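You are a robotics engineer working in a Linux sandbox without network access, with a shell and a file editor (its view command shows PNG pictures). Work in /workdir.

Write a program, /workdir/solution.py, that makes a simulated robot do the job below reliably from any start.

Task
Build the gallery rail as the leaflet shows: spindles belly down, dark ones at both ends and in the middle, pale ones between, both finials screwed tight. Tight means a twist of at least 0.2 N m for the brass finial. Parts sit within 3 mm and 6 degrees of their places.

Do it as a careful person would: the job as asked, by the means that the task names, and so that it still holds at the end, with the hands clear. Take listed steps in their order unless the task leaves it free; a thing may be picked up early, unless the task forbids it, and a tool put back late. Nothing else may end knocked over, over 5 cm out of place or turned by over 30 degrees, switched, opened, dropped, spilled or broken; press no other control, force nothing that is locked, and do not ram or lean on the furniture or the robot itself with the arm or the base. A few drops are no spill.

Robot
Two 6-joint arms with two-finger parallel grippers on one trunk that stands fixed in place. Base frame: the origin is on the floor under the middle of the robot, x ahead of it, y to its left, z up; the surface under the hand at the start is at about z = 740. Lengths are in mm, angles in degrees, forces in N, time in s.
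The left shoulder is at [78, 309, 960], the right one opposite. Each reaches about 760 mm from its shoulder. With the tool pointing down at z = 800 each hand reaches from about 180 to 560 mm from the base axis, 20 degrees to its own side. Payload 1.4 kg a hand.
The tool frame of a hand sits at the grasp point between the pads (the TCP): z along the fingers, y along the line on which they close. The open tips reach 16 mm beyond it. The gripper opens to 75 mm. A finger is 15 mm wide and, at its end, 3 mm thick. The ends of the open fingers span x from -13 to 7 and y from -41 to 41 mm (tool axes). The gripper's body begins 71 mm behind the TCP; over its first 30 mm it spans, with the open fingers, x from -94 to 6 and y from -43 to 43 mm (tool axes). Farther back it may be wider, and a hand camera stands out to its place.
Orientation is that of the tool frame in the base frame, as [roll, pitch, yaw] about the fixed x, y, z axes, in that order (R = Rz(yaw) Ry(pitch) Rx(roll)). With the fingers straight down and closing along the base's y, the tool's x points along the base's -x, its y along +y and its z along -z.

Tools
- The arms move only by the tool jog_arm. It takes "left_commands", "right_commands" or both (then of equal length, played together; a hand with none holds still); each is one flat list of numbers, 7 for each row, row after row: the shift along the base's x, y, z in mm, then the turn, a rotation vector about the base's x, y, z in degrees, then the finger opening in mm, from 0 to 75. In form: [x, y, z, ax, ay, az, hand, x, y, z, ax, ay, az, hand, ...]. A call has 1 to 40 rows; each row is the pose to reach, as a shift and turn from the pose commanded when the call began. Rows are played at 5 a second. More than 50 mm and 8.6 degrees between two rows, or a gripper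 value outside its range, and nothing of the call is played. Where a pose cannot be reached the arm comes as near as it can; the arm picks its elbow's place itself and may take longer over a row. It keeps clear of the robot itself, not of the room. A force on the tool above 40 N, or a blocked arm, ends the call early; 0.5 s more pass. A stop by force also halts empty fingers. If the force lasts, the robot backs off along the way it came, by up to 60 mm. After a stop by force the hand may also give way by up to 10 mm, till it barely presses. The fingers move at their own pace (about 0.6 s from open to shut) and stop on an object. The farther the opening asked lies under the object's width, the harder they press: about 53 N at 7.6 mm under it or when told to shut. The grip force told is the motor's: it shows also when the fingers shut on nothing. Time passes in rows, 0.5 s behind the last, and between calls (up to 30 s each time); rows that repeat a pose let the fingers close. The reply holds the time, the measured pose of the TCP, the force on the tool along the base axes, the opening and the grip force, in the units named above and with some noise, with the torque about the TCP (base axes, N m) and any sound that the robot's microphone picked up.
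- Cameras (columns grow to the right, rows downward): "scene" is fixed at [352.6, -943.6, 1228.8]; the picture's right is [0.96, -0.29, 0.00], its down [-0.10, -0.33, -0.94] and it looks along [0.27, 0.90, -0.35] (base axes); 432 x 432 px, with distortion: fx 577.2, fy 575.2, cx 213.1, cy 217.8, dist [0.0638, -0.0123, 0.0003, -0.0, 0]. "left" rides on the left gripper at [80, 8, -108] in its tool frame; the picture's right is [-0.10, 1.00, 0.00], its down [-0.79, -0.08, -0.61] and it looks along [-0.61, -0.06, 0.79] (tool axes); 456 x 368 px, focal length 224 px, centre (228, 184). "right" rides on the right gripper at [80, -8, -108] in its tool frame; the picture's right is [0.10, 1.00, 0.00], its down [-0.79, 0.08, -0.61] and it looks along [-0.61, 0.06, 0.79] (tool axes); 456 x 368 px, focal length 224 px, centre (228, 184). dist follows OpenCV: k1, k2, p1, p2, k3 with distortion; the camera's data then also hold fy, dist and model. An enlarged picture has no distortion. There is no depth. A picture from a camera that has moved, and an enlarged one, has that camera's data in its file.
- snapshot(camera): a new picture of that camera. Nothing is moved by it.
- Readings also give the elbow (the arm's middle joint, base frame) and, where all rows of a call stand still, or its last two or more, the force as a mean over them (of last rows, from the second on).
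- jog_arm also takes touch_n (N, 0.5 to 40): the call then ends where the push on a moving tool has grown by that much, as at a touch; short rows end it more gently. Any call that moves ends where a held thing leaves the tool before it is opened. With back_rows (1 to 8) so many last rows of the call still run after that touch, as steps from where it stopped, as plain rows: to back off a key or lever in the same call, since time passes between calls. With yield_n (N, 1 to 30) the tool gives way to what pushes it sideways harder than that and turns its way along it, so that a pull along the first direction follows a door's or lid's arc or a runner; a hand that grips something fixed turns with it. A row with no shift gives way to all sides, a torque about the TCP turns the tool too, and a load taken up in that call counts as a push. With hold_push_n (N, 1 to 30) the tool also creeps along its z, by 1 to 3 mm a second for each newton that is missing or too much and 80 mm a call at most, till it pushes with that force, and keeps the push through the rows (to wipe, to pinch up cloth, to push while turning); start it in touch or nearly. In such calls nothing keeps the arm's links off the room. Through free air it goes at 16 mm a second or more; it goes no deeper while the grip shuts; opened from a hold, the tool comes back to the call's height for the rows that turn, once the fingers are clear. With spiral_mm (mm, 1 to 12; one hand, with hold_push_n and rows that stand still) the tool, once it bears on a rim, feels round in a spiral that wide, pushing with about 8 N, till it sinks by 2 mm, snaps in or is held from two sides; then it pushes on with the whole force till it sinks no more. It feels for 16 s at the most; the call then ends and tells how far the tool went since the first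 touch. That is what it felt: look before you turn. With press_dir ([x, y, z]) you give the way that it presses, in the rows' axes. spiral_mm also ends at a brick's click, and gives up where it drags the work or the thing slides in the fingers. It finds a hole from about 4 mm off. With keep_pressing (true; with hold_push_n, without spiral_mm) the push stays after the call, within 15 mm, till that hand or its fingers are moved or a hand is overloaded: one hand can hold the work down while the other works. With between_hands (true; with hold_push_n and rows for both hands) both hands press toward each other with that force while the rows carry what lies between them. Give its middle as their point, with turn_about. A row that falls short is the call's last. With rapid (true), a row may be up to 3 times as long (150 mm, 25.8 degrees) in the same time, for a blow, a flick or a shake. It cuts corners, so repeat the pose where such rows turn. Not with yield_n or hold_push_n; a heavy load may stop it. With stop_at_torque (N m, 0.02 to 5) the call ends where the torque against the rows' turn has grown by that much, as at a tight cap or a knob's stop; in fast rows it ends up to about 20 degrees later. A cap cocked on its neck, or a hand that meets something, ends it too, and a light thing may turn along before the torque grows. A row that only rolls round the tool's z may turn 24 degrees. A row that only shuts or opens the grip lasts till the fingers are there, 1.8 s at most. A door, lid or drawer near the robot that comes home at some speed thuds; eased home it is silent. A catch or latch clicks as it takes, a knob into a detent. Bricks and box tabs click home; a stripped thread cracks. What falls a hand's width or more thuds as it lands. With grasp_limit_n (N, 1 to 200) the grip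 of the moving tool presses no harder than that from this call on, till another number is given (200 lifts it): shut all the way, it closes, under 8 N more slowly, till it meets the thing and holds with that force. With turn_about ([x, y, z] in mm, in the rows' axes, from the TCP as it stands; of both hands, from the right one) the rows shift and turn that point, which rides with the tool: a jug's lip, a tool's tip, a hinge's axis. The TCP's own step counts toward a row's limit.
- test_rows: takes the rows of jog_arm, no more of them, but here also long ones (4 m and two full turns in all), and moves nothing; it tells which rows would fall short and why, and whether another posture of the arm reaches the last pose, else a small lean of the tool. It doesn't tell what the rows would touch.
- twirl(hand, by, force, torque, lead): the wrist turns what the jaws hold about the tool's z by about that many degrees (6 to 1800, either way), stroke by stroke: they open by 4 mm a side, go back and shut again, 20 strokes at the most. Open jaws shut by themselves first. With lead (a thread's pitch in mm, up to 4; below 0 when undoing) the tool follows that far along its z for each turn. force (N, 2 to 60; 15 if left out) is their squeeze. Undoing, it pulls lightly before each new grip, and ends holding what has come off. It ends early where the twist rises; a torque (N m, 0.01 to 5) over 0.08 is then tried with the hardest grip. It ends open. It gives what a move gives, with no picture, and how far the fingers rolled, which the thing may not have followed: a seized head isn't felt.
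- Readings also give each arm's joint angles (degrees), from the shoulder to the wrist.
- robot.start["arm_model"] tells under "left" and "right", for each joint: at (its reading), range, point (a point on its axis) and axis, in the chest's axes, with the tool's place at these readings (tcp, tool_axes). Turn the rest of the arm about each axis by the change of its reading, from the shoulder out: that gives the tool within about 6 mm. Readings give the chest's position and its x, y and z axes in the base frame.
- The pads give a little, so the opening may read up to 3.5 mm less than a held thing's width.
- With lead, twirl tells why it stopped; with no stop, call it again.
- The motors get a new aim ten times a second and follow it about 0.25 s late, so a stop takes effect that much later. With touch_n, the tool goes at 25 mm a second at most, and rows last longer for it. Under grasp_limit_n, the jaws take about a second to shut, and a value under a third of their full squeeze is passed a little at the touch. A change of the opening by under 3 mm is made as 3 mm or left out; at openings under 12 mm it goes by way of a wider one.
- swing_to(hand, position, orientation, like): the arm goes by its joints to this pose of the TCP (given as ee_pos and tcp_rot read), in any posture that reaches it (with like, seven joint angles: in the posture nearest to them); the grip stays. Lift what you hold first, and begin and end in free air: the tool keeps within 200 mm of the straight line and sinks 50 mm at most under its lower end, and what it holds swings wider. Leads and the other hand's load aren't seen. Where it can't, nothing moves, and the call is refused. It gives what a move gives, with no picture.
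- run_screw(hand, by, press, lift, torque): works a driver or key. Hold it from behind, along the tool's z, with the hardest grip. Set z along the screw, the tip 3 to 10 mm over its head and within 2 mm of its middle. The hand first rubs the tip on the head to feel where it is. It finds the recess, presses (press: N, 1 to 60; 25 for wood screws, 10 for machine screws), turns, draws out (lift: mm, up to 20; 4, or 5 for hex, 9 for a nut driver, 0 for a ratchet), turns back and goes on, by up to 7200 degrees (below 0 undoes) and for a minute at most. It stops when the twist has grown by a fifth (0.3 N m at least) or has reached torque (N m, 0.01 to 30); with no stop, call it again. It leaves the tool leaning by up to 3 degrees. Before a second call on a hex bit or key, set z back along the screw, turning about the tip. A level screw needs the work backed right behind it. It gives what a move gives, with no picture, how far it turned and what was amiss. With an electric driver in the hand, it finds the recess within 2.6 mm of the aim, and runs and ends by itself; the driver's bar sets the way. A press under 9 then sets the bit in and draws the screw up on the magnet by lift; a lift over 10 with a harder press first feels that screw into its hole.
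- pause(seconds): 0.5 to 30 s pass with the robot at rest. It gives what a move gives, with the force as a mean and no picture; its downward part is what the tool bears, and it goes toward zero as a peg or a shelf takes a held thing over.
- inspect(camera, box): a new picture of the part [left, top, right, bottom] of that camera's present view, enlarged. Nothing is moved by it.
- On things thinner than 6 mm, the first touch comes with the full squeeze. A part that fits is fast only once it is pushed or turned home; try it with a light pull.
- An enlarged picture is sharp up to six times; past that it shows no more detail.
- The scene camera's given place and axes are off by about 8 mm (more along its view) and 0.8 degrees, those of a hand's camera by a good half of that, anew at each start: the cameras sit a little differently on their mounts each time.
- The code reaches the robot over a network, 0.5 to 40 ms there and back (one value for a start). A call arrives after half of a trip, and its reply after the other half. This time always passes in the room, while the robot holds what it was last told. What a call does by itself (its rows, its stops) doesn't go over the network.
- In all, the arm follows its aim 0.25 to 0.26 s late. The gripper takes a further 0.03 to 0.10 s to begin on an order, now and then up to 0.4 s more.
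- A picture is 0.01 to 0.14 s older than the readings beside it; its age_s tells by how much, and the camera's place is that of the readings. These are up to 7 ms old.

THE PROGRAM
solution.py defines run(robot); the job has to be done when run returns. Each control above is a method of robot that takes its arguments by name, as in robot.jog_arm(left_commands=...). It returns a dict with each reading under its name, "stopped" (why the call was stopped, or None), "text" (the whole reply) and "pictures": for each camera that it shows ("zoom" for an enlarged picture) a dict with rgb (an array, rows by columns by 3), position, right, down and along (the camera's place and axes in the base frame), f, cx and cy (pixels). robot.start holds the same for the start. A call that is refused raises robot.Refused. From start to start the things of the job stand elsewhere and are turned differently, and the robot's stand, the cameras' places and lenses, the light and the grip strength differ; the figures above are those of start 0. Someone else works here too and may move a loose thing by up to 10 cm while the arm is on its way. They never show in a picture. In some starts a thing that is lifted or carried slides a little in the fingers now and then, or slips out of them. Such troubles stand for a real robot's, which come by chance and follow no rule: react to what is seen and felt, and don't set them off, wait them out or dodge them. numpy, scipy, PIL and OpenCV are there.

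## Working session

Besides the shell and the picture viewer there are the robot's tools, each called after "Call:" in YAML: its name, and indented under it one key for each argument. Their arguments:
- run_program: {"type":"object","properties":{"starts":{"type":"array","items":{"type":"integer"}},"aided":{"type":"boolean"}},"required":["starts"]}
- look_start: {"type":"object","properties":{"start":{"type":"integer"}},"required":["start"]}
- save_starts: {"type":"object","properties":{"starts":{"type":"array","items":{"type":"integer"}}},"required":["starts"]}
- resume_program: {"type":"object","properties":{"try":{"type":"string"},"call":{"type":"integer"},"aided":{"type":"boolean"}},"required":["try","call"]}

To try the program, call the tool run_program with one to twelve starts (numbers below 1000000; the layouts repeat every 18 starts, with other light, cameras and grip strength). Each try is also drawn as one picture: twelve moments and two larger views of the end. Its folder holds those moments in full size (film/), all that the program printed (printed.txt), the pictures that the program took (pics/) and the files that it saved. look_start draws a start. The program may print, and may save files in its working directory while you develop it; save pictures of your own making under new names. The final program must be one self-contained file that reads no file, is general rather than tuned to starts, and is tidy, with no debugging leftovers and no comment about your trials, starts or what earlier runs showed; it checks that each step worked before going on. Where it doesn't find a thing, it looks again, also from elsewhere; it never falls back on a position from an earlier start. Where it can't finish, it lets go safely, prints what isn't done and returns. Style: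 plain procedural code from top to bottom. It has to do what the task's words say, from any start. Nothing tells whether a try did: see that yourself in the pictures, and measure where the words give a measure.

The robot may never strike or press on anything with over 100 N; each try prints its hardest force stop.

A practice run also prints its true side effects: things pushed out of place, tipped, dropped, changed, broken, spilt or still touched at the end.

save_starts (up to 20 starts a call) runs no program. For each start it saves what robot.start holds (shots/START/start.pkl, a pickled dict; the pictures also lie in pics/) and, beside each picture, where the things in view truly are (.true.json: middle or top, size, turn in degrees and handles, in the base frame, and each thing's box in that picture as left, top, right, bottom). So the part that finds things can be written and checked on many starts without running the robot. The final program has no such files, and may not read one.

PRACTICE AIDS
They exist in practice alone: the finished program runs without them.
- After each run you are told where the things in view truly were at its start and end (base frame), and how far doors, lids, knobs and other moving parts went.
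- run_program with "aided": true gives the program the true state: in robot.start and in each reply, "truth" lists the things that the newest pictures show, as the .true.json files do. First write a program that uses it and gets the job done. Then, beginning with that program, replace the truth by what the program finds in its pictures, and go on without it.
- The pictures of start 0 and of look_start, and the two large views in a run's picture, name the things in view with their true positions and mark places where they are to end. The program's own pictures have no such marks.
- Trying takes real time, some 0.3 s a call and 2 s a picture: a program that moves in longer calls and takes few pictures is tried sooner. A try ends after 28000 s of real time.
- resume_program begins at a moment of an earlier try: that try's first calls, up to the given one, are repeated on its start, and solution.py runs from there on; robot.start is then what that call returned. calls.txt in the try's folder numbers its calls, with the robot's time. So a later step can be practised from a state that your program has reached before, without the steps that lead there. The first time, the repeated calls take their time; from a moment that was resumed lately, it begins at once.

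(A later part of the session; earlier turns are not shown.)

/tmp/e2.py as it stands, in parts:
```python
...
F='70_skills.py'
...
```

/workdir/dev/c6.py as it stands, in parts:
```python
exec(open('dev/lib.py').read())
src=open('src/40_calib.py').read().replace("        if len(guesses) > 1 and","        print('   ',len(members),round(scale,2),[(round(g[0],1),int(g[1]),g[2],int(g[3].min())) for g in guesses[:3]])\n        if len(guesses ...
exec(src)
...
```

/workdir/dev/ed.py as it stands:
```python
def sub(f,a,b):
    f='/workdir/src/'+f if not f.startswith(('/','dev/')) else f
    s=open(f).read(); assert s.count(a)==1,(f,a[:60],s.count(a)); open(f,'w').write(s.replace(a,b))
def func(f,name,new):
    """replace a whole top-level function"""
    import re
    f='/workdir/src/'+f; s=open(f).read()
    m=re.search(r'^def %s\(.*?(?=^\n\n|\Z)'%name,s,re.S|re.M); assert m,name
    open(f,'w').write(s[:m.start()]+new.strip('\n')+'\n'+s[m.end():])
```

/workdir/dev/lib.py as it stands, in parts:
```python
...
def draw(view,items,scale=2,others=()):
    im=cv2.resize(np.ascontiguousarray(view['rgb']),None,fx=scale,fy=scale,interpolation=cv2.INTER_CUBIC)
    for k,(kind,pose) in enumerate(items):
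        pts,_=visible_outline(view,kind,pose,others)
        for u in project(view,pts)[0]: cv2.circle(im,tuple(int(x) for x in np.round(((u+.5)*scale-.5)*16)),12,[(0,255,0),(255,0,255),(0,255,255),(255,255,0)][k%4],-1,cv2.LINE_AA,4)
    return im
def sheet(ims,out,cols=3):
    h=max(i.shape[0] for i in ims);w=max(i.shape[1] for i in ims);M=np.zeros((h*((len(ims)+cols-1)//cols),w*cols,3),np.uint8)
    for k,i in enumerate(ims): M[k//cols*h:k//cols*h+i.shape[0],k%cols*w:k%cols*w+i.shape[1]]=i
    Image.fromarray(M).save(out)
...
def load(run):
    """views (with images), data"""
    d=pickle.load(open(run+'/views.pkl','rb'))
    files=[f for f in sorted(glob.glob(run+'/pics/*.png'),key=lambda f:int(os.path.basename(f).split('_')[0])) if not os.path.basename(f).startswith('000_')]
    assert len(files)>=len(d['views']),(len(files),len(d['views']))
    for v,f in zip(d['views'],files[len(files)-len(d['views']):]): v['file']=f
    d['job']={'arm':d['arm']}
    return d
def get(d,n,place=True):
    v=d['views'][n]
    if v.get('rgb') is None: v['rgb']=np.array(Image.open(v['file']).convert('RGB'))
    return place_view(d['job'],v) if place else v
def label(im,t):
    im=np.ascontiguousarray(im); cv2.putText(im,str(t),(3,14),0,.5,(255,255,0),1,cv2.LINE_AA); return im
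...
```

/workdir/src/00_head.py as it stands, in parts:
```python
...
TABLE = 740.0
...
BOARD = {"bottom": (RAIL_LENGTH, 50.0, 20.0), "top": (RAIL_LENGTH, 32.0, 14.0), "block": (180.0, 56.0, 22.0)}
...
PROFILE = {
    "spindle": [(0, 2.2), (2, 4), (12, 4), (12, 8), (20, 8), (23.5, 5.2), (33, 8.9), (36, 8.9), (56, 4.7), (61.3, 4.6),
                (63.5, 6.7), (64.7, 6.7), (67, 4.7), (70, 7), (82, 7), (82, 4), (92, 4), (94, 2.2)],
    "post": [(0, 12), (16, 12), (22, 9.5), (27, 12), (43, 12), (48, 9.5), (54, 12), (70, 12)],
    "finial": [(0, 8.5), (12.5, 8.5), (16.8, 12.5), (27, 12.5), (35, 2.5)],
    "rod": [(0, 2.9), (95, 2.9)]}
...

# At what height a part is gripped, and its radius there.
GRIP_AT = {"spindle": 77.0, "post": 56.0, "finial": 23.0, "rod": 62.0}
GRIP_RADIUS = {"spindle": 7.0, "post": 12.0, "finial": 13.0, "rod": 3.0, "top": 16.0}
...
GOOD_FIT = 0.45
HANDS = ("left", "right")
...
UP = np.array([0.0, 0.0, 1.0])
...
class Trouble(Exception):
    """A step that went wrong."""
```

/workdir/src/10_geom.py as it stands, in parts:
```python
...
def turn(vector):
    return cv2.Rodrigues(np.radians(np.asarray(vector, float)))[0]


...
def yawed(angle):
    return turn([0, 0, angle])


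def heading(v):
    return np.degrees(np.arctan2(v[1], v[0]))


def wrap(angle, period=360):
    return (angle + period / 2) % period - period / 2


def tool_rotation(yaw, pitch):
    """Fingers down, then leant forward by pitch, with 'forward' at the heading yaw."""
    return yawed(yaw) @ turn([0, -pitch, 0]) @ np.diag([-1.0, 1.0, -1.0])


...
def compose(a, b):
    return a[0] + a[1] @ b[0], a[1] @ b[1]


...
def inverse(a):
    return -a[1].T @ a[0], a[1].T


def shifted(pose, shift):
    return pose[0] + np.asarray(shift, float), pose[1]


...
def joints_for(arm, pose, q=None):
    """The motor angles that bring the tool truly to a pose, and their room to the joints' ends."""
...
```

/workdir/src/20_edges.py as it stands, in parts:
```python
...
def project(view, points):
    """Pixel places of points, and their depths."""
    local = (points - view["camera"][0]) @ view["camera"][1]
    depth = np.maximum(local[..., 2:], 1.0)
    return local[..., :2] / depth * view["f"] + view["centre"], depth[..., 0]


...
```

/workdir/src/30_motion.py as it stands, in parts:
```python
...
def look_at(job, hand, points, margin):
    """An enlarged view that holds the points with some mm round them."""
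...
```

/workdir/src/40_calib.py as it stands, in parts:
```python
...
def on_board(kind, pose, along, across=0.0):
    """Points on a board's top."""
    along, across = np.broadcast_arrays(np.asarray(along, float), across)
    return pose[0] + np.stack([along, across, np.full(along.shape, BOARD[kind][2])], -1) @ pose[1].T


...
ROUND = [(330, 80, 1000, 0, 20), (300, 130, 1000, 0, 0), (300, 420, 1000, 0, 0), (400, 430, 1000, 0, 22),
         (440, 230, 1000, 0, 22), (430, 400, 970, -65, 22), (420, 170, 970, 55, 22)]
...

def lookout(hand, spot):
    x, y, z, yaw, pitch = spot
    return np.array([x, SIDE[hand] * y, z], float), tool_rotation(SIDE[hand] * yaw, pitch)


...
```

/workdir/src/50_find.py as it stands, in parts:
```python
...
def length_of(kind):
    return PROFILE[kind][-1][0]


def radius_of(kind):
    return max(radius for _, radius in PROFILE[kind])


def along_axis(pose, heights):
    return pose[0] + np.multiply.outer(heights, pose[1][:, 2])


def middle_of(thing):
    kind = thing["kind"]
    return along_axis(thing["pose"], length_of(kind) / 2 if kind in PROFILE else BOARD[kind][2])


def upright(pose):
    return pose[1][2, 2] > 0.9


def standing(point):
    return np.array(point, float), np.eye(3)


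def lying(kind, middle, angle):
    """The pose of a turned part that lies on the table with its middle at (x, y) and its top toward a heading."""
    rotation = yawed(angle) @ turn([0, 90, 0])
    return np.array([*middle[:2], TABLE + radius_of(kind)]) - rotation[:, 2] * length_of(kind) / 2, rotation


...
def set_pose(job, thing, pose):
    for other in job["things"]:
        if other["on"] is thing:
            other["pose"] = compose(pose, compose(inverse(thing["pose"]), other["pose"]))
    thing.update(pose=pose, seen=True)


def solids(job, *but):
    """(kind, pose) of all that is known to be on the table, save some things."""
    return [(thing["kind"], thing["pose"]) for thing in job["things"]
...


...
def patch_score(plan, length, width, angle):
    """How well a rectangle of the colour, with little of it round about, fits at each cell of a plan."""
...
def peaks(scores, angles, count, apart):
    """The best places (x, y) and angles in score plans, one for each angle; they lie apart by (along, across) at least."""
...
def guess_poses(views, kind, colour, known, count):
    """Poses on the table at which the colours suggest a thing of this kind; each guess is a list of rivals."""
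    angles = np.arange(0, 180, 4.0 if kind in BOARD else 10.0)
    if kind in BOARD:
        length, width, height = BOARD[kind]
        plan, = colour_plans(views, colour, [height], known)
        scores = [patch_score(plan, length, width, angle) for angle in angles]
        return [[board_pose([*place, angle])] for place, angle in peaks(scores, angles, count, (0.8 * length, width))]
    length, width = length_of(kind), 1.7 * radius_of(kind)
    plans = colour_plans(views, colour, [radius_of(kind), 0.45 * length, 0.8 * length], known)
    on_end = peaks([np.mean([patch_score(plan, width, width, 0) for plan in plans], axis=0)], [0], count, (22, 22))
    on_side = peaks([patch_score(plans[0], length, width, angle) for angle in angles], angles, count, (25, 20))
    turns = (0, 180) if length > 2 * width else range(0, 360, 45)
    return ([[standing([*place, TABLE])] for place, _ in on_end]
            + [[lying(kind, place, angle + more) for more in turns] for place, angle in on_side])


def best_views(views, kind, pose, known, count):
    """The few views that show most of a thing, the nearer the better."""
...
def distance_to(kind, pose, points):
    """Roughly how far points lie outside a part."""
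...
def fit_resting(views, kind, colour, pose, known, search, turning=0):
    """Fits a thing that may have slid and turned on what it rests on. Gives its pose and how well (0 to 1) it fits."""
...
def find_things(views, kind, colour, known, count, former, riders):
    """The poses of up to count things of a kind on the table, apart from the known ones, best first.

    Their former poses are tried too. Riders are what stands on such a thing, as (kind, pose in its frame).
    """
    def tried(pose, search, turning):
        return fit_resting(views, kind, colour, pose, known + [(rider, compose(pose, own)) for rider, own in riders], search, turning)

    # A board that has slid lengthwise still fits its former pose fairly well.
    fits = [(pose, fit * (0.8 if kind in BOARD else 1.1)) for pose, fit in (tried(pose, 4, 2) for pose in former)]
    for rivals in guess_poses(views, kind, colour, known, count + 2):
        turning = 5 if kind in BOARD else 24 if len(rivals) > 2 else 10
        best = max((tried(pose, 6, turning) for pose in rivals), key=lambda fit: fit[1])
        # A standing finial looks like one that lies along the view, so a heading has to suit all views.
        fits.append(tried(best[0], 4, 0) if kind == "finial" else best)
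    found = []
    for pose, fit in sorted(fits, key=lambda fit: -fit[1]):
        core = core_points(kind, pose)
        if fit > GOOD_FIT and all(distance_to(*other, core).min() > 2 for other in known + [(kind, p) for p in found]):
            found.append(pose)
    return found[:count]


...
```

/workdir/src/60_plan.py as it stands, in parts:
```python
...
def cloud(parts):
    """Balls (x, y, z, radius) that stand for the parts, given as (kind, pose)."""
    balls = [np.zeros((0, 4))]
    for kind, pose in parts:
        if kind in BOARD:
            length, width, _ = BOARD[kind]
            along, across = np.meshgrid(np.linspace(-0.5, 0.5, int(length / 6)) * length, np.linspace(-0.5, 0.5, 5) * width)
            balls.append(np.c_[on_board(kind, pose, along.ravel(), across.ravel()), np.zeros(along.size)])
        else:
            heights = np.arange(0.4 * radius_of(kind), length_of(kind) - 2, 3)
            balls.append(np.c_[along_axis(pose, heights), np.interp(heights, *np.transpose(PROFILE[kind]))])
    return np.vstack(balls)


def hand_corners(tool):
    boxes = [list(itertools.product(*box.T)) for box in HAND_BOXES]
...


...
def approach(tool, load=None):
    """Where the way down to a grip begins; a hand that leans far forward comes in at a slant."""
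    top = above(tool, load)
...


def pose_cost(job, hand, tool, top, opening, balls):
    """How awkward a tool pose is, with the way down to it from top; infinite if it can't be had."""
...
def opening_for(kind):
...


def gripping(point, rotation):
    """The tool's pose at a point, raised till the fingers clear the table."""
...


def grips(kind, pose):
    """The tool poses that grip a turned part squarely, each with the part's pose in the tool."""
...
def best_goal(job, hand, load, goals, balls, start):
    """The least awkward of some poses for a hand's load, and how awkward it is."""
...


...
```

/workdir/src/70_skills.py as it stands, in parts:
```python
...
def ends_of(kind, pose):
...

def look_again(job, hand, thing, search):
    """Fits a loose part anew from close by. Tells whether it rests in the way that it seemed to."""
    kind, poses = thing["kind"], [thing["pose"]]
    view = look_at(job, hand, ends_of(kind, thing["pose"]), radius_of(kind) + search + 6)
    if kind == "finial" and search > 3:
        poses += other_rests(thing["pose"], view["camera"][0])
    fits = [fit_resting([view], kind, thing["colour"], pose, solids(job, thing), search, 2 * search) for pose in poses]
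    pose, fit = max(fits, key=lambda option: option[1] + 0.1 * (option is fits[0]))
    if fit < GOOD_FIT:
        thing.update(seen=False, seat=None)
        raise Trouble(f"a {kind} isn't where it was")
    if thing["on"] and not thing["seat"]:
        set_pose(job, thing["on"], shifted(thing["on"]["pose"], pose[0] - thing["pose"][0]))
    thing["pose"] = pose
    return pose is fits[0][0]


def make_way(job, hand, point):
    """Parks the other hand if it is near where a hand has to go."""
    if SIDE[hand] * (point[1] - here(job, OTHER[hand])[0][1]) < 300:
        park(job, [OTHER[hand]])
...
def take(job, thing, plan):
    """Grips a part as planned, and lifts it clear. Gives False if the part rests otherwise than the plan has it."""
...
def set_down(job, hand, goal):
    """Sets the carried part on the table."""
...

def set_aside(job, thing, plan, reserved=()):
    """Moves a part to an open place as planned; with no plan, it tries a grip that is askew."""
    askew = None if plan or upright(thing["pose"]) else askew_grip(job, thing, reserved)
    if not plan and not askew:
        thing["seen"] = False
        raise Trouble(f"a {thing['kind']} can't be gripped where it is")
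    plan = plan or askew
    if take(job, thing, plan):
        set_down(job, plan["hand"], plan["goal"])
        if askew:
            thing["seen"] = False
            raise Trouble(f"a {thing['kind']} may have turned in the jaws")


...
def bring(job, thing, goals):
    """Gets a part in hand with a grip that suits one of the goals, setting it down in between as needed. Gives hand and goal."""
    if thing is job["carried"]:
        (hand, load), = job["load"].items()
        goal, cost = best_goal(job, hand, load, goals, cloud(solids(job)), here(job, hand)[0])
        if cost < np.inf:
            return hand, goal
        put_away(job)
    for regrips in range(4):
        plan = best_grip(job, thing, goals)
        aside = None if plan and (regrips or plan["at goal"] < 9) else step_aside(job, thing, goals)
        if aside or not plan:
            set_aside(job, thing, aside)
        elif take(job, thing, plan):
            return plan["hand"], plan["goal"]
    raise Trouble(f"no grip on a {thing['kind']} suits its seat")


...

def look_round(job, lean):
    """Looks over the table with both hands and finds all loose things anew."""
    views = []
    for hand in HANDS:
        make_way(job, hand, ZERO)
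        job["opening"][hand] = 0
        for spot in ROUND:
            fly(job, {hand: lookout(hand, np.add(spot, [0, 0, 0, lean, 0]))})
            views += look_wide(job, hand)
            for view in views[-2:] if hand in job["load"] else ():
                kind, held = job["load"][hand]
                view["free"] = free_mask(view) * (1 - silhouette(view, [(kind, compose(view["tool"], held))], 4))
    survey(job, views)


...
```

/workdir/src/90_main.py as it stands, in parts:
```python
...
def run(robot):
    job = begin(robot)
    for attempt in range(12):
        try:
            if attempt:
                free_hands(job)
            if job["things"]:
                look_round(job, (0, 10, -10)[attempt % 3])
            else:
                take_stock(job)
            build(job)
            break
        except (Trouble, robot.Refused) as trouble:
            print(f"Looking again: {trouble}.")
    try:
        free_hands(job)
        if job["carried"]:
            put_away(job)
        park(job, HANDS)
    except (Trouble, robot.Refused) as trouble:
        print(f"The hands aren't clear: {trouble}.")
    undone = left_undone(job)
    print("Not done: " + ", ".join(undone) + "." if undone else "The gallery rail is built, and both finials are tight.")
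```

```bash
cd /workdir; for s in 67 72 63; do echo "=== $s"; n=$(grep -n "TROUBLE" runs/041_start$s/out.txt | head -1 | cut -d: -f1); sed -n "$((n-12)),$((n+45))p" runs/041_start$s/out.txt | grep -v "thing \(spindle\|post\|rod\|top\|bottom\|block\)" | cut -c1-250 | head -34; done
```

```text
=== 67
[  116 c94 v61]     fit fit_resting finial v60 share 0.94 n 103 moved [-0.76 -2.37  0.  ] turn [-0.    0.    1.43]
[  116 c94 v61]     resting look_again finial brass fit 0.89
[  116 c94 v61]     fit fit_resting finial v60 share 0.44 n 50 moved [ 2.05 -4.48  0.  ] turn [0. 0. 0.]
[  116 c94 v61]     resting look_again finial brass fit 0.51
[  116 c94 v61]     fit fit_resting finial v60 share 0.68 n 83 moved [ 0.99 -4.28  0.  ] turn [ 0.   -0.    1.52]
[  116 c94 v61]     resting look_again finial brass fit 0.75
[  118 c96 v62]     fit fit_resting finial v61 share 0.82 n 92 moved [1.13 0.03 0.  ] turn [-0.   -0.   -0.83]
[  118 c96 v62]     resting look_again finial brass fit 0.83
[  123 c102 v62]     creep 2 True 7 -0.9,1.8,11.8 0.4,1.1,5.5 0.5,-0.4,4.7 0.9,-0.3,4.4 0.1,-0.2,2.8 -0.0,-0.2,2.6 -0.8,0.2,1.2 lag 1.9
[  124 c103 v62]     fingers {'left': 0} [(array([343.5, 297.6, 758.6]), array([-0.2, -0.1, -0.2]), 24.5, 60.2)]
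[  126 c106 v62]     ease_up 0.5,-0.1,0.5 0.6,-0.4,0.8 0.0,-0.6,5.0
[  130 c109 v62]    < jog_arm stopped in row 20 (left hand): the held thing left the tool; the commanded pose is now the measured one heard: thud|stopped in row 20 (left hand): the held thing left the tool; the commanded pose is now the measured one
[  135 c109 v62] TROUBLE a finial slipped out of the left hand @ check_loads < travel < fly < set_down < set_aside < draw_near
[  137 c111 v62]     fingers {'left': 14.0, 'right': 75} [(array([324.4, 452.4, 888.6]), array([-0.1,  0.1, -0. ]), 14.0, 0.1), (array([ 267. , -433.9, 1002.7]), array([ 0., -0.,  0.]), 75.0, 0.1)]
[  192 c155 v90]     resting find_in_seats post red fit 0.07
[  192 c155 v90]     resting find_in_seats post red fit 0.09
[  192 c155 v90]     resting find_in_seats finial brass fit 0.00
[  192 c155 v90]     resting find_in_seats finial brass fit 0.00
[  192 c155 v90]   thing finial brass (array([ 482.8, -397.8,  740. ]), 'up', 0)  
[  192 c155 v90]   thing finial brass (array([356.5, 443.1, 752.5]), 'LYING -72', -72)  
[  192 c155 v90] CHECKPOINT round 155
[  204 c157 v91]     fit look_at_rail bottom v90 share 0.98 n 191 moved [ 0.6  -0.26  0.  ] turn [ 0.    0.   -0.07]
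[  204 c158 v92]     fit look_at_rail bottom v91 share 0.99 n 193 moved [ 0.85 -0.18  0.  ] turn [0.   0.   0.07]
[  211 c165 v92]     creep 3 True 7 1.7,1.2,12.7|-0.3,2.4,15.7 0.1,1.2,7.2|0.0,0.2,8.6 0.2,0.1,5.9|-0.3,0.1,6.3 0.2,0.1,6.1|-0.1,0.1,5.7 -0.7,0.2,4.0|-0.3,-0.3,3.7 -0.5,0.3,3.2|-0.9,-0.1,1.2 -0.2,-0.1,2.1|-0.9,-0.2,1.1 lag 2.8 3.3
[  212 c166 v92]     fingers {'left': 0, 'right': 0} [(array([519.3, 211.4, 824.1]), array([ 0.2, -0.4, -0.8]), 5.0, 59.9), (array([ 575.2, -215. ,  823.1]), array([1.1, 0.1, 1.1]), 5.0, 59.7)]
[  226 c175 v92]     fingers {'left': 26.0, 'right': 26.0} [(array([432. , 245.9, 823.4]), array([-0.1,  0. , -0.3]), 26.0, 0.1), (array([ 428.4, -183.3,  824.9]), array([-1.9, -0.9, -0.9]), 26.0, 0.1)]
[  228 c177 v93]     fit look_at_rail bottom v92 share 0.98 n 191 moved [-2.52  1.32  0.  ] turn [ 0.   0.  -0.4]
[  228 c178 v94]     fit look_at_rail bottom v93 share 0.98 n 188 moved [-5.89  1.29  0.  ] turn [ 0.    0.   -0.31]
[  228 c178 v94] CHECKPOINT drawn 178
[  228 c178 v94] > take ('left', 'post', 'red', '[533.6 442.7 796. ] yaw 15 pitch 15', '->', '[432.5 246.3 816. ] yaw 0 pitch 15', np.float64(1.5))
[  234 c181 v95]     fit fit_resting post v94 share 0.89 n 241 moved [0.56 1.11 0.  ] turn [0. 0. 0.]
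[  234 c181 v95]     resting look_again post red fit 0.93
[  236 c183 v96]     fit fit_resting post v95 share 0.90 n 226 moved [ 0.51 -0.01  0.  ] turn [0. 0. 0.]
[  236 c183 v96]     resting look_again post red fit 0.93
=== 72
[ 1211 c1074 v168] CHECKPOINT tight 1074
[ 1211 c1074 v168] > take ('right', 'finial', 'brass', '[ 683.5 -364.   763. ] yaw 15 pitch 43', '->', '[ 432.8 -214.6  873. ] yaw 15 pitch 43', np.float64(13.0))
[ 1217 c1077 v169]     fit fit_resting finial v168 share 0.84 n 129 moved [ 2.59 -1.4   0.  ] turn [0. 0. 0.]
[ 1217 c1077 v169]     resting look_again finial brass fit 0.85
[ 1217 c1077 v169]     fit fit_resting finial v168 share 0.35 n 51 moved [7.48 0.09 0.  ] turn [-0. -0. -1.]
[ 1217 c1077 v169]     resting look_again finial brass fit 0.51
[ 1220 c1079 v170]     fit fit_resting finial v169 share 0.94 n 120 moved [-1.57 -0.6   0.  ] turn [0. 0. 0.]
[ 1220 c1079 v170]     resting look_again finial brass fit 0.91
[ 1230 c1090 v170]     creep 2 True 13 2.7,4.9,18.9 W1.5 2.0,4.2,14.3 2.2,2.9,11.8 -0.6,1.1,4.9 -0.9,0.8,4.6 0.8,-0.3,5.3 0.8,-0.3,5.2 0.5,-0.6,4.2 1.3,-0.8,4.1 -1.6,-0.6,-0.5 -1.9,-0.4,-1.5 0.6,-1.0,1.4 lag 5.9
[ 1231 c1091 v170]     fingers {'right': 0} [(array([ 685.1, -367. ,  764.4]), array([-0. ,  0.1,  0.8]), 24.4, 53.2)]
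[ 1234 c1094 v170]     ease_up -0.3,-0.2,0.1 -2.2,0.6,1.6 -2.7,1.9,3.6
[ 1234 c1095 v170]    < jog_arm stopped in row 11 (right hand): the held thing left the tool; the commanded pose is now the measured one heard: thud|stopped in row 11 (right hand): the held thing left the tool; the commanded pose is now the measured 
[ 1236 c1095 v170] TROUBLE a finial slipped out of the right hand @ check_loads < travel < take < bring < fit_part
[ 1238 c1097 v170]     fingers {'left': 53.5, 'right': 14.0} [(array([435.9, 216.3, 912.8]), array([0.5, 0. , 0.2]), 53.5, 0.2), (array([ 685.8, -364.4,  896.4]), array([-0. , -0.1, -0. ]), 14.0, 0.1)]
[ 1294 c1142 v198]     resting find_in_seats finial brass fit 0.00
[ 1294 c1142 v198]   thing finial brass (array([435.5, 215.4, 844. ]), 'up', 89)  done
[ 1294 c1142 v198]   thing finial brass (array([ 740.5, -327.4,  752.5]), 'LYING 143', 143)  
[ 1294 c1142 v198] CHECKPOINT round 1142
[ 1294 c1142 v198] TROUBLE a finial can't be gripped where it is @ set_aside < bring < fit_part < build < run < run
[ 1304 c1144 v198]     fingers {'left': 14.0, 'right': 14.0} [(array([270. , 440.3, 996. ]), array([ 0.1, -0.5, -0.1]), 14.0, 0.1), (array([ 420.9, -170.3,  967.8]), array([-0., -0., -0.]), 14.0, 0.0)]
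[ 1362 c1189 v226]     resting find_in_seats finial brass fit 0.00
[ 1362 c1189 v226]   thing finial brass (array([435.2, 217. , 844. ]), 'up', 89)  done
[ 1362 c1189 v226]   thing finial brass (array([ 737.5, -329. ,  752.5]), 'LYING 133', 133)  
[ 1362 c1189 v226] CHECKPOINT round 1189
[ 1362 c1189 v226] TROUBLE a finial can't be gripped where it is @ set_aside < bring < fit_part < build < run < run
[ 1374 c1191 v226]     fingers {'left': 14.0, 'right': 14.0} [(array([271.2, 440. , 991.5]), array([-0.1, -0.3, -0.2]), 14.0, 0.1), (array([ 419.4, -170.5,  967.7]), array([ 0.,  0., -0.]), 14.0, 0.2)]
=== 63
[ 1053 c922 v162]     fingers {'left': 0} [(array([431.9, 207.6, 868.3]), array([ 0.3, -0.3,  0.2]), 24.4, 57.0)]
[ 1070 c940 v162]     tighten idle 0.04 72:0.11(0,-0) 67:0.27(-1,-1) 62:0.18(-1,-1) 57:0.21(-0,-1) 52:0.17(-0,-1) 47:0.20(-0,-1) 42:0.20(0,-1) 38:0.17(0,-1) 32:0.18(1,-1) 28:0.24(1,-1) 23:0.20(1,-1) 18:0.27(1,-1) 13:0.25(1,-1) 8:0.30(1,-0) 3:0.28(1,-
[ 1072 c942 v162]     fingers {'left': 40.0, 'right': 46.0} [(array([433.8, 206.7, 867.8]), array([0. , 0. , 0.2]), 39.6, 0.3), (array([ 429. , -168.8,  850.5]), array([-0.5, -0.1, -0.2]), 46.2, 0.0)]
[ 1075 c944 v162] TIGHT turns 6.36
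[ 1075 c944 v162] CHECKPOINT tight 944
[ 1075 c944 v162] > take ('right', 'finial', 'brass', '[ 365.9 -454.6  763. ] yaw -30 pitch 15', '->', '[ 429.9 -225.3  873. ] yaw 15 pitch 15', np.float64(1.1))
[ 1082 c947 v163]     fit fit_resting finial v162 share 0.76 n 109 moved [ 0.43 -1.08  0.  ] turn [0. 0. 0.]
[ 1082 c947 v163]     resting look_again finial brass fit 0.82
[ 1082 c947 v163]     fit fit_resting finial v162 share 0.33 n 47 moved [ 3.56 -1.34  0.  ] turn [-0.   -0.   -3.12]
[ 1082 c947 v163]     resting look_again finial brass fit 0.46
[ 1084 c949 v164]     fit fit_resting finial v163 share 0.04 n 7 moved [0.32 3.06 0.  ] turn [0. 0. 0.]
[ 1084 c949 v164]     resting look_again finial brass fit 0.00
[ 1084 c949 v164] TROUBLE a finial isn't where it was @ look_again < take < bring < fit_part < build
[ 1086 c951 v164]     fingers {'left': 53.6, 'right': 54.2} [(array([436.7, 205.8, 914. ]), array([0.3, 0.2, 0.1]), 53.6, 0.2), (array([ 366.7, -453.4,  776.5]), array([-0.1,  0.1, -0.4]), 54.2, 0.1)]
[ 1144 c996 v192]     resting find_in_seats finial brass fit 0.00
[ 1144 c996 v192]   thing finial brass (array([434.4, 214.8, 844. ]), 'up', 89)  done
[ 1144 c996 v192]   thing finial brass (array([ 287.7, -525.9,  752.5]), 'LYING 28', 28)  
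[ 1144 c996 v192] CHECKPOINT round 996
[ 1144 c996 v192] > take ('right', 'finial', 'brass', '[ 308.1 -515.1  759. ] yaw 28 pitch -15', '->', '[ 422.7 -216.8  873. ] yaw 15 pitch 75', np.float64(11.9))
[ 1153 c999 v193]     fit fit_resting finial v192 share 0.88 n 106 moved [ 1.12 -0.01  0.  ] turn [0.   0.   6.12]
[ 1153 c999 v193]     resting look_again finial brass fit 0.80
[ 1153 c999 v193]     fit fit_resting finial v192 share 0.34 n 40 moved [1.46 2.46 0.  ] turn [0. 0. 0.]
[ 1153 c999 v193]     resting look_again finial brass fit 0.42
[ 1153 c999 v193]     fit fit_resting finial v192 share 0.90 n 97 moved [3.5  1.34 0.  ] turn [-0.   -0.    6.09]
[ 1153 c999 v193]     resting look_again finial brass fit 0.80
[ 1156 c1001 v194]     fit fit_resting finial v193 share 0.63 n 82 moved [ 0.93 -0.84  0.  ] turn [0.   0.   1.21]
[ 1156 c1001 v194]     resting look_again finial brass fit 0.64
[ 1160 c1007 v194]     creep 2 True 7 -0.6,-0.2,16.3 -1.0,1.0,8.2 -1.8,1.6,4.4 -0.1,0.9,3.8 0.0,0.7,3.3 0.4,0.6,2.4 0.8,0.4,0.3 lag 3.3
[ 1162 c1008 v194]     fingers {'right': 0} [(array([ 309.3, -513.1,  759.3]), array([ 0.5, -0.6,  0.3]), 24.4, 57.1)]
[ 1164 c1011 v194]     ease_up -0.5,-0.0,0.8 -1.8,0.5,2.4 -1.4,0.6,6.5
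[ 1174 c1017 v196]     fit sight top v194 share 0.78 n 72 moved [ 1.01 -3.36  0.77] turn [ 0.  0. -0.]
[ 1174 c1017 v196]     fit sight top v195 share 0.80 n 101 moved [-5.08 -2.37  1.23] turn [0.   0.   0.12]
[ 1174 c1017 v196]     fit fit_load finial v194 share 0.56 n 77 moved [1.51 0.41 0.88] turn [ 1.47 -6.01 -0.14]
[ 1174 c1017 v196]     fit sight rod v194 share 0.22 n 14 moved [ 0.35 -0.28  0.  ] turn [0. 0. 0.]
```

```bash
cd /workdir && n=$(grep -n "CHECKPOINT top" runs/041_start67/out.txt | cut -d: -f1); tail -n +$n runs/041_start67/out.txt | grep -v "thing \(spindle\|post\|rod\|top\|bottom\|block\)\|find_in_seats" | cut -c1-200 | head -42
```

```text
[  819 c815 v180] CHECKPOINT top 815
[  819 c815 v180] > take ('left', 'finial', 'brass', '[363.6 421.2 758.9] yaw -72 pitch -20', '->', '[426.3 248.  873. ] yaw -15 pitch 70', np.float64(12.5))
[  825 c818 v181]     fit fit_resting finial v180 share 0.28 n 32 moved [ 0.4  -1.22  0.  ] turn [0.   0.   5.25]
[  825 c818 v181]     resting look_again finial brass fit 0.33
[  825 c818 v181]     fit fit_resting finial v180 share 0.53 n 60 moved [ 2.8  -3.13  0.  ] turn [0. 0. 0.]
[  825 c818 v181]     resting look_again finial brass fit 0.56
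[  825 c818 v181]     fit fit_resting finial v180 share 0.19 n 21 moved [ 1.48 -4.74  0.  ] turn [-0.    0.    5.62]
[  825 c818 v181]     resting look_again finial brass fit 0.19
[  825 c818 v181] > take ('left', 'finial', 'brass', '[364.7 423.3 763. ] yaw 30 pitch 15', '->', '[432.5 246.3 873. ] yaw 0 pitch 15', np.float64(1.2))
[  833 c822 v182]     fit fit_resting finial v181 share 0.30 n 43 moved [-3.83 -2.33  0.  ] turn [0. 0. 0.]
[  833 c822 v182]     resting look_again finial brass fit 0.38
[  833 c822 v182]     fit fit_resting finial v181 share 0.17 n 23 moved [-2.42 -0.64  0.  ] turn [ 0.    0.   -4.83]
[  833 c822 v182]     resting look_again finial brass fit 0.18
[  833 c822 v182] TROUBLE a finial isn't where it was @ look_again < take < bring < fit_part < build
[  835 c824 v182]     fingers {'left': 54.2, 'right': 60.2} [(array([364.4, 424. , 885.5]), array([-0.3,  0.3, -0.1]), 54.2, 0.1), (array([ 429.3, -133.8,  919.5]), array([0.4, 1. , 2.5]), 60.2, 0.1)]
[  896 c870 v210]   thing finial brass (array([ 483. , -398.6,  740. ]), 'up', 0)  
[  896 c870 v210]   thing finial brass (array([354.8, 444.3, 752.5]), 'LYING -67', -67)  
[  896 c870 v210] CHECKPOINT round 870
[  896 c870 v210] > take ('left', 'finial', 'brass', '[364.  423.2 758.9] yaw -67 pitch -20', '->', '[424.1 248.3 873. ] yaw -15 pitch 70', np.float64(12.3))
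[  906 c873 v211]     fit fit_resting finial v210 share 0.20 n 23 moved [ 0.2  -4.21  0.  ] turn [-0.   -0.    2.99]
[  906 c873 v211]     resting look_again finial brass fit 0.22
[  906 c873 v211]     fit fit_resting finial v210 share 0.54 n 62 moved [ 2.19 -5.37  0.  ] turn [0. 0. 0.]
[  906 c873 v211]     resting look_again finial brass fit 0.57
[  906 c873 v211]     fit fit_resting finial v210 share 0.28 n 31 moved [ 0.91 -6.17  0.  ] turn [ 0.  -0.   3.5]
[  906 c873 v211]     resting look_again finial brass fit 0.34
[  906 c873 v211] > take ('left', 'finial', 'brass', '[364.  422.9 763. ] yaw 30 pitch 15', '->', '[430.3 246.6 873. ] yaw 0 pitch 15', np.float64(1.2))
[  914 c877 v212]     fit fit_resting finial v211 share 0.34 n 48 moved [-2.78 -2.12  0.  ] turn [0. 0. 0.]
[  914 c877 v212]     resting look_again finial brass fit 0.40
[  914 c877 v212]     fit fit_resting finial v211 share 0.31 n 42 moved [-2.02  1.34  0.  ] turn [-0.   -0.   -7.45]
[  914 c877 v212]     resting look_again finial brass fit 0.33
[  914 c877 v212] TROUBLE a finial isn't where it was @ look_again < take < bring < fit_part < build
[  916 c879 v212]     fingers {'left': 54.0, 'right': 14.0} [(array([362.8, 421.9, 884.3]), array([-1.4, -0.4, -0.7]), 54.0, 0.1), (array([ 420. , -161.5,  978.8]), array([0.9, 0.4, 0.8]), 14.0, 0.0)]
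[  977 c925 v240]   thing finial brass (array([ 483.4, -397.3,  740. ]), 'up', 0)  
[  977 c925 v240]   thing finial brass (array([356.4, 442.8, 752.5]), 'LYING -72', -72)  
[  977 c925 v240] CHECKPOINT round 925
[  977 c925 v240] > take ('left', 'finial', 'brass', '[363.6 421.  758.9] yaw -72 pitch -20', '->', '[424.  248.6 873. ] yaw -15 pitch 70', np.float64(12.5))
[  986 c928 v241]     fit fit_resting finial v240 share 0.18 n 21 moved [ 0.51 -2.75  0.  ] turn [ 0.   -0.    5.65]
[  986 c928 v241]     resting look_again finial brass fit 0.19
[  986 c928 v241]     fit fit_resting finial v240 share 0.53 n 60 moved [ 2.73 -3.37  0.  ] turn [0. 0. 0.]
[  986 c928 v241]     resting look_again finial brass fit 0.56
[  986 c928 v241]     fit fit_resting finial v240 share 0.23 n 25 moved [-0.24 -4.65  0.  ] turn [ 0.   -0.    7.21]
[  986 c928 v241]     resting look_again finial brass fit 0.25
```

```bash
cd /workdir && cat > dev/s3.py <<'EOF'
exec(open('dev/lib.py').read())
d=load('runs/041_start67'); ims=[get(d,n)['rgb'] for n in (180,181,210)]
job=pickle.load(open('runs/041_start67/ck_870.pkl','rb')); V=[get(d,n) for n in range(182,210)]
fin=[t for t in job['things'] if t['kind']=='finial'][1]; known=solids(job,fin); p=fin['pose']
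for v in best_views(V,'finial',p,known,3):
    u=project(v,along_axis(p,17))[0].astype(int); im=draw(v,[('finial',p)],4)
    ims.append(label(im[max(0,u[1]*4-180):u[1]*4+180,max(0,u[0]*4-220):u[0]*4+220],v['n']))
sheet(ims,'out/a.png')
EOF
python3 dev/s3.py
```

```text
(no output)
```

View /workdir/out/a.png

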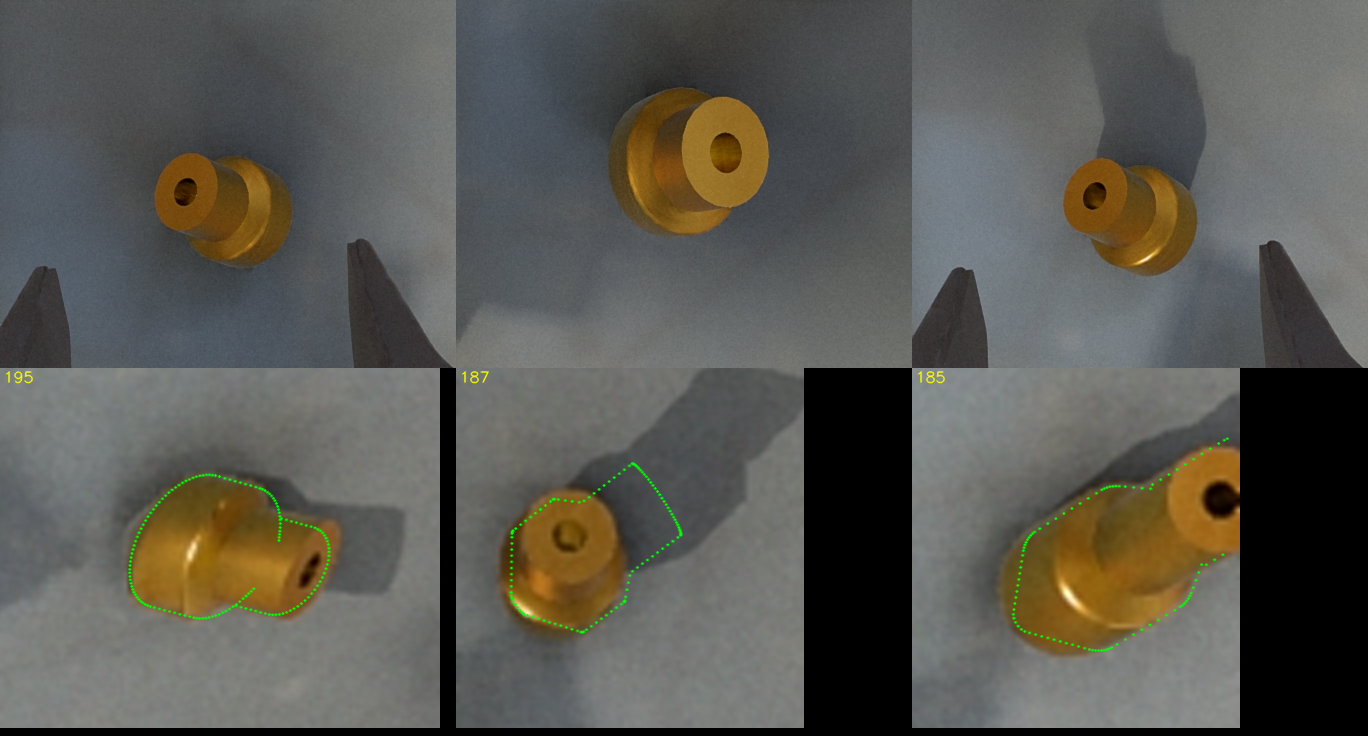

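```bash
cd /workdir && cat > dev/e1.py <<'EOF'
exec(open('dev/ed.py').read())
sub('00_head.py','''
# At what height a part is gripped''','''# The slopes at which a finial's axis comes to lie: on its head's side, tipped onto its foot, or on its cone.
FINIAL_SLOPES = (0, 13, -51)

# At what height a part is gripped''')
func('50_find.py','lying','''def lying(kind, middle, angle, slope=0):
    """The pose of a turned part that lies on the table with its middle at (x, y) and its top toward a heading."""
    rotation = yawed(angle) @ turn([0, 90 - slope, 0])
    lowest = (np.array(PROFILE[kind]) @ [rotation[2, 2], rotation[2, 0]]).min()
    return np.r_[middle[:2] - rotation[:2, 2] * length_of(kind) / 2, TABLE - lowest], rotation
''')
func('50_find.py','other_rests','''def finial_rests(middle):
    """All the ways in which a finial may rest at a place."""
    return [standing([*middle[:2], TABLE])] + [lying("finial", middle, angle, slope) for slope in FINIAL_SLOPES for angle in range(0, 360, 40)]
''')
sub('50_find.py','''    on_side = peaks([patch_score(plans[0], length, width, angle) for angle in angles], angles, count, (25, 20))
    turns = (0, 180) if length > 2 * width else range(0, 360, 45)
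    return ([[standing([*place, TABLE])] for place, _ in on_end]
            + [[lying(kind, place, angle + more) for more in turns] for place, angle in on_side])
''','''    on_side = peaks([patch_score(plans[0], length, width, angle) for angle in angles], angles, count, (25, 20))
    return ([[standing([*place, TABLE])] for place, _ in on_end]
            + [finial_rests(place) if kind == "finial" else [lying(kind, place, angle + more) for more in (0, 180)] for place, angle in on_side])
''')
sub('50_find.py','''        best = max((tried(pose, 6, turning) for pose in rivals), key=lambda fit: fit[1])
        # A standing finial looks like one that lies along the view, so a heading has to suit all views.
        fits.append(tried(best[0], 4, 0) if kind == "finial" else best)
''','''        ranked = sorted((tried(pose, 6, turning) for pose in rivals), key=lambda fit: -fit[1])
        # In a single view a finial's rests look alike, so a heading has to suit all views.
        fits += [tried(pose, 4, 0) for pose, _ in ranked[:4]] if kind == "finial" else ranked[:1]
''')
func('70_skills.py','look_again','''def look_again(job, hand, thing, search):
    """Fits a loose part anew from close by. Tells whether it rests in the way that it seemed to."""
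    kind = thing["kind"]
    view = look_at(job, hand, ends_of(kind, thing["pose"]), radius_of(kind) + search + 6)

    def tried(pose):
        return fit_resting([view], kind, thing["colour"], pose, solids(job, thing), search, 2 * search + 2)

    fits = [tried(thing["pose"])]
    if kind == "finial" and search > 3 and fits[0][1] < 0.7:
        fits += [tried(pose) for pose in finial_rests(middle_of(thing))]
    pose, fit = max(fits, key=lambda option: option[1] + 0.1 * (option is fits[0]))
    if fit < GOOD_FIT:
        thing.update(seen=False, seat=None)
        raise Trouble(f"a {kind} isn't where it was")
    if thing["on"] and not thing["seat"]:
        set_pose(job, thing["on"], shifted(thing["on"]["pose"], pose[0] - thing["pose"][0]))
    thing["pose"] = pose
    return pose is fits[0][0]
''')
func('70_skills.py','set_aside','''def set_aside(job, thing, plan, reserved=()):
    """Moves a part to an open place as planned; with no plan, it grips it as best it can."""
    plan = plan or makeshift_grip(job, thing, reserved)
    if not plan:
        thing["seen"] = False
        raise Trouble(f"a {thing['kind']} can't be gripped where it is")
    if take(job, thing, plan):
        set_down(job, plan["hand"], plan["goal"])
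''')
sub('70_skills.py','for regrips in range(4):','for regrips in range(6):')
func('60_plan.py','askew_grip','''def makeshift_grip(job, thing, reserved):
    """A plan that fetches a part to an open place with the jaws askew to it, or with their very tips; or None."""
    kind, pose = thing["kind"], thing["pose"]
    balls, options = cloud(solids(job, thing)), []
    for hand, yaw, pitch, short in itertools.product(HANDS, range(-180, 180, 10), (*range(-30, 45, 10), 45, 48, 51, 54), (0, 5, 10)):
        slant = abs(wrap(yaw - heading(pose[1][:, 2]), 180)) * (not upright(pose))
        if slant <= 45 or kind == "finial":
            rotation, opening = tool_rotation(yaw, pitch), opening_for(kind) + min(16, slant / 2)
            tool = gripping(along_axis(pose, min(GRIP_AT[kind], 0.6 * length_of(kind))) - short * rotation[:, 2], rotation)
            cost = pose_cost(job, hand, tool, approach(tool), opening, balls) + min(slant, 95 - slant) / 3 + short
            options.append({"cost": cost, "hand": hand, "tool": tool, "held": compose(inverse(tool), pose), "opening": opening})
    plan = min(options, key=lambda option: option["cost"])
    rests = [(np.r_[spot[:2], pose[0][2]], yawed(angle) @ pose[1])
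             for spot in free_spots(job, thing, reserved) for angle in range(0, 360, 15)]
    plan["goal"], more = best_goal(job, plan["hand"], (kind, plan["held"]), rests, balls, plan["tool"][0])
    return plan if plan["cost"] + more < np.inf else None
''')
EOF
python3 dev/e1.py; cat > dev/s4.py <<'EOF'
exec(open('dev/lib.py').read())
for run,ck,rng,close in (('041_start67',870,range(182,210),(180,181,210,211)),('041_start67',155,range(62,90),()),('041_start72',1142,range(170,198),()),('041_start72',1189,range(198,226),()),('041_start63',996,range(164,192),(192,)),('040_start54',1118,range(171,199),(170,199)),('038_start52',1206,range(2,30),(30,60))):
    d=load('runs/'+run); job=pickle.load(open('runs/%s/ck_%d.pkl'%(run,ck),'rb')); V=[get(d,n) for n in rng]
    fins=[t for t in job['things'] if t['kind']=='finial' and not t['seat']]; known=solids(job,*fins); t=time.time()
    P=find_things(V,'finial','brass',known,len(fins),[],[])
    ds=lambda p:'%s head %.0f slope %.0f'%(along_axis(p,17.5).round(),heading(p[1][:,2]),np.degrees(np.arcsin(p[1][2,2])))
    print(run,[(ds(p),round(fit_resting(V,'finial','brass',p,known,4,0)[1],2)) for p in P],'%.1fs'%(time.time()-t))
    for n in close:
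        v=get(d,n); F=[x for x in d['fits'] if x['n']==n][0]
        r=sorted((fit_resting([v],'finial','brass',p,known,9,20) for p in finial_rests(along_axis(F['start'],17.5))),key=lambda x:-x[1])
        print('    close',n,[(ds(p),round(float(f),2)) for p,f in r[:4]])
EOF
python3 dev/s4.py
```

```text
041_start67 [('[361. 424. 755.] head -13 slope -51', np.float64(0.82)), ('[ 483. -399.  758.] head 0 slope 90', np.float64(0.79))] 3.2s
    close 180 [('[362. 423. 755.] head -22 slope -51', 0.7), ('[362. 422. 755.] head -14 slope -51', 0.69), ('[365. 423. 758.] head 0 slope 90', 0.56), ('[360. 423. 755.] head 165 slope -51', 0.51)]
    close 181 [('[363. 424. 755.] head -22 slope -51', 0.64), ('[364. 426. 755.] head -11 slope -51', 0.43), ('[363. 424. 755.] head 35 slope -51', 0.43), ('[363. 424. 755.] head 75 slope -51', 0.38)]
    close 210 [('[362. 422. 755.] head -21 slope -51', 0.77), ('[362. 422. 755.] head -15 slope -51', 0.71), ('[364. 423. 758.] head 0 slope 90', 0.57), ('[359. 422. 755.] head -163 slope -51', 0.52)]
    close 211 [('[363. 424. 755.] head -23 slope -51', 0.63), ('[363. 425. 755.] head -11 slope -51', 0.5), ('[361. 421. 758.] head 0 slope 90', 0.4), ('[363. 424. 755.] head 76 slope -51', 0.4)]
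041_start67 [('[ 483. -398.  758.] head 0 slope 90', np.float64(0.84)), ('[361. 424. 755.] head -16 slope -51', np.float64(0.81))] 3.3s
041_start72 [('[ 727. -316.  752.] head 157 slope 13', np.float64(0.66))] 1.7s
041_start72 [('[ 726. -315.  752.] head 156 slope 13', np.float64(0.72))] 1.8s
041_start63 [('[ 304. -518.  752.] head 33 slope 13', np.float64(0.83))] 1.4s
    close 192 [('[ 303. -516.  752.] head 34 slope 13', 0.82), ('[ 303. -516.  752.] head 34 slope 0', 0.8), ('[ 305. -515.  758.] head 0 slope 90', 0.42), ('[ 301. -517.  755.] head 34 slope -51', 0.4)]
040_start54 [('[ 684. -365.  758.] head 0 slope 90', np.float64(0.76))] 1.9s
    close 170 [('[ 688. -365.  758.] head 0 slope 90', 0.65), ('[ 694. -361.  752.] head 30 slope 13', 0.57), ('[ 694. -363.  752.] head 17 slope 13', 0.51), ('[ 698. -359.  752.] head -134 slope 13', 0.41)]
    close 199 [('[ 686. -365.  758.] head 0 slope 90', 0.74), ('[ 692. -361.  752.] head 31 slope 13', 0.54), ('[ 693. -363.  752.] head 19 slope 0', 0.53), ('[ 691. -362.  752.] head 28 slope 0', 0.5)]
038_start52 [('[ 257. -512.  752.] head 138 slope 13', np.float64(0.79))] 1.5s
    close 30 [('[ 259. -514.  752.] head 136 slope 13', 0.66), ('[ 259. -514.  752.] head 142 slope 13', 0.65), ('[ 257. -514.  752.] head 118 slope 0', 0.51), ('[ 255. -511.  755.] head -46 slope -51', 0.51)]
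    close 60 [('[ 259. -513.  752.] head 143 slope 13', 0.65), ('[ 260. -514.  752.] head 137 slope 13', 0.65), ('[ 254. -511.  755.] head -6 slope -51', 0.53), ('[ 256. -509.  755.] head -71 slope -51', 0.49)]
```

```bash
cd /workdir && cat > dev/s5.py <<'EOF'
exec(open('dev/lib.py').read())
from multiprocessing import Pool
job=pickle.load(open('runs/041_start72/ck_1074.pkl','rb'))
thing=[t for t in job['things'] if t['kind']=='finial' and not t['seat']][0]
print([(k,p[0].round(),round(heading(p[1][:,0]))) for k,p in solids(job,thing) if k in BOARD])
def ok(a):
    x,y,h,s=a
    pose=thing['pose']=lying('finial',np.array([x,y]),h,s)
    if min((distance_to(k,p,cloud([('finial',pose)])[:,:3])-cloud([('finial',pose)])[:,3]).min() for k,p in solids(job,thing))<0: return '#'
    balls=cloud(solids(job,thing))
    if any(pose_cost(job,hand,tool,approach(tool,('finial',held)),40,balls)<np.inf for hand in HANDS for tool,held in grips('finial',pose)): return '.'
    return 'm' if makeshift_grip(job,thing,()) else 'X'
t=time.time(); print(ok((727,-316,157,13)),time.time()-t)
Y=(-500,-420,-352,-262,-180,-60,60)
print('    ',*['%-5d'%y for y in Y])
with Pool(2) as p:
  for x in (190,230,280,340,380,395,476,490,510,540,580,630,680,710,740):
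    print(x,'',*[''.join(p.map(ok,[(x,y,h,s) for h,s in ((0,13),(45,13),(90,13),(150,13),(0,90))])) for y in Y],flush=True)
EOF
time python3 dev/s5.py
```

```text
[('bottom', array([433.,   0., 740.]), 90), ('top', array([433.,   0., 830.]), 90), ('block', array([ 488., -312.,  740.]), 1), ('block', array([535., 303., 740.]), 2)]
m 3.538217067718506
     -500  -420  -352  -262  -180  -60   60   
190  ..... ..X.X ..X.X ..X.X ..X.X ..X.X ..X.X
230  ..... ..... ..... ..... ..... ..... .....
280  ..... ..... ..... ..... ..... ..... .....
340  ..... ..... ..... ..... ..... ..... .....
380  ..... ..... m.m.. m.... .mm.. ..m.. ..m..
395  ..... ..... ##### m..m. ##m#m ##m#m ##m#m
476  ..... ..... ##### mm.m. #mm#. #mm#m #mm#m
490  ..... ..... ##### m..m. .mm.. mmXXm XXXXm
510  ..... ..... ##### m..m. mmm.. mmmm. mmmm.
540  ..... ..... m###. m..m. m..m. mm.m. mm.m.
580  ..... ..m.. m###. m.mm. m..m. m..m. m..m.
630  .mm.. ..m.. ..m.. ..m.. ..m.. ..mm. .mm..
680  mmm.. .mm.. .mm.. .mm.. .mmm. mmmm. mmmm.
710  mmmm. mmmm. mmmm. mmmm. mmmm. XXXXm XXXXm
740  XXXXX XXXm. mmmm. mmmm. XXXm. XXXXX XXXXX
real	7m5.422s
user	12m2.835s
sys	0m3.091s
```

```bash
cd /workdir && cat > dev/e1.py <<'EOF'
exec(open('dev/ed.py').read())
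sub('60_plan.py','''            balls.append(np.c_[on_board(kind, pose, along.ravel(), across.ravel()), np.zeros(along.size)])
''','''            radii = (np.abs(across.ravel()) < 0.4 * width) * width / 8
            balls.append(np.c_[on_board(kind, pose, along.ravel(), across.ravel()) - np.outer(radii, UP), radii])
''')
sub('40_calib.py','''

def lookout(hand, spot):''','''# What is added to them in one round after another, so as to look from elsewhere.
ELSEWHERE = [(0, 0, 0, 0, 0), (60, 0, -15, 0, 8), (-15, 50, 0, 12, -8)]


def lookout(hand, spot):''')
sub('70_skills.py','def look_round(job, lean):','def look_round(job, change):')
sub('70_skills.py','np.add(spot, [0, 0, 0, lean, 0])','np.add(spot, change)')
sub('90_main.py','look_round(job, (0, 10, -10)[attempt % 3])','look_round(job, ELSEWHERE[(attempt - 1) % 3])')
EOF
python3 dev/e1.py; cat > dev/s6.py <<'EOF'
exec(open('dev/lib.py').read())
job=pickle.load(open('runs/041_start72/ck_1074.pkl','rb'))
for ch in ELSEWHERE+[(0,0,0,10,0),(0,0,0,-10,0)]:
    print(ch,[(round(joints_for(job['arm'][h],lookout(h,np.add(s,ch)))[1]),round(joints_for(job['arm'][h],lookout(h,np.add(s,ch)))[0][2]),round(hand_corners(lookout(h,np.add(s,ch)))[:,0].min())) for s in ROUND for h in HANDS[:1]])
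EOF
python3 dev/s6.py; cat dev/resume.py
```

```text
(0, 0, 0, 0, 0) [(22, 87, 185), (6, 84, 200), (8, 90, 200), (28, 87, 251), (28, 82, 291), (12, 76, 345), (14, 77, 315)]
(60, 0, -15, 0, 8) [(34, 87, 231), (15, 80, 240), (17, 86, 240), (40, 86, 298), (40, 79, 338), (9, 59, 396), (15, 64, 368)]
(-15, 50, 0, 12, -8) [(15, 90, 184), (2, 89, 196), (-1, 79, 196), (17, 75, 250), (18, 77, 290), (12, 74, 316), (13, 84, 331)]
(0, 0, 0, 10, 0) [(19, 86, 183), (7, 85, 197), (7, 89, 197), (29, 88, 249), (27, 81, 289), (17, 79, 325), (9, 74, 335)]
(0, 0, 0, -10, 0) [(25, 88, 183), (6, 83, 197), (8, 91, 197), (26, 86, 249), (28, 82, 289), (7, 72, 358), (19, 80, 298)]
def begin(robot): return restore(robot)
_lr=look_round; _first=[1]
def look_round(job,lean):
    if _first: _first.pop(); return
    return _lr(job,lean)
```

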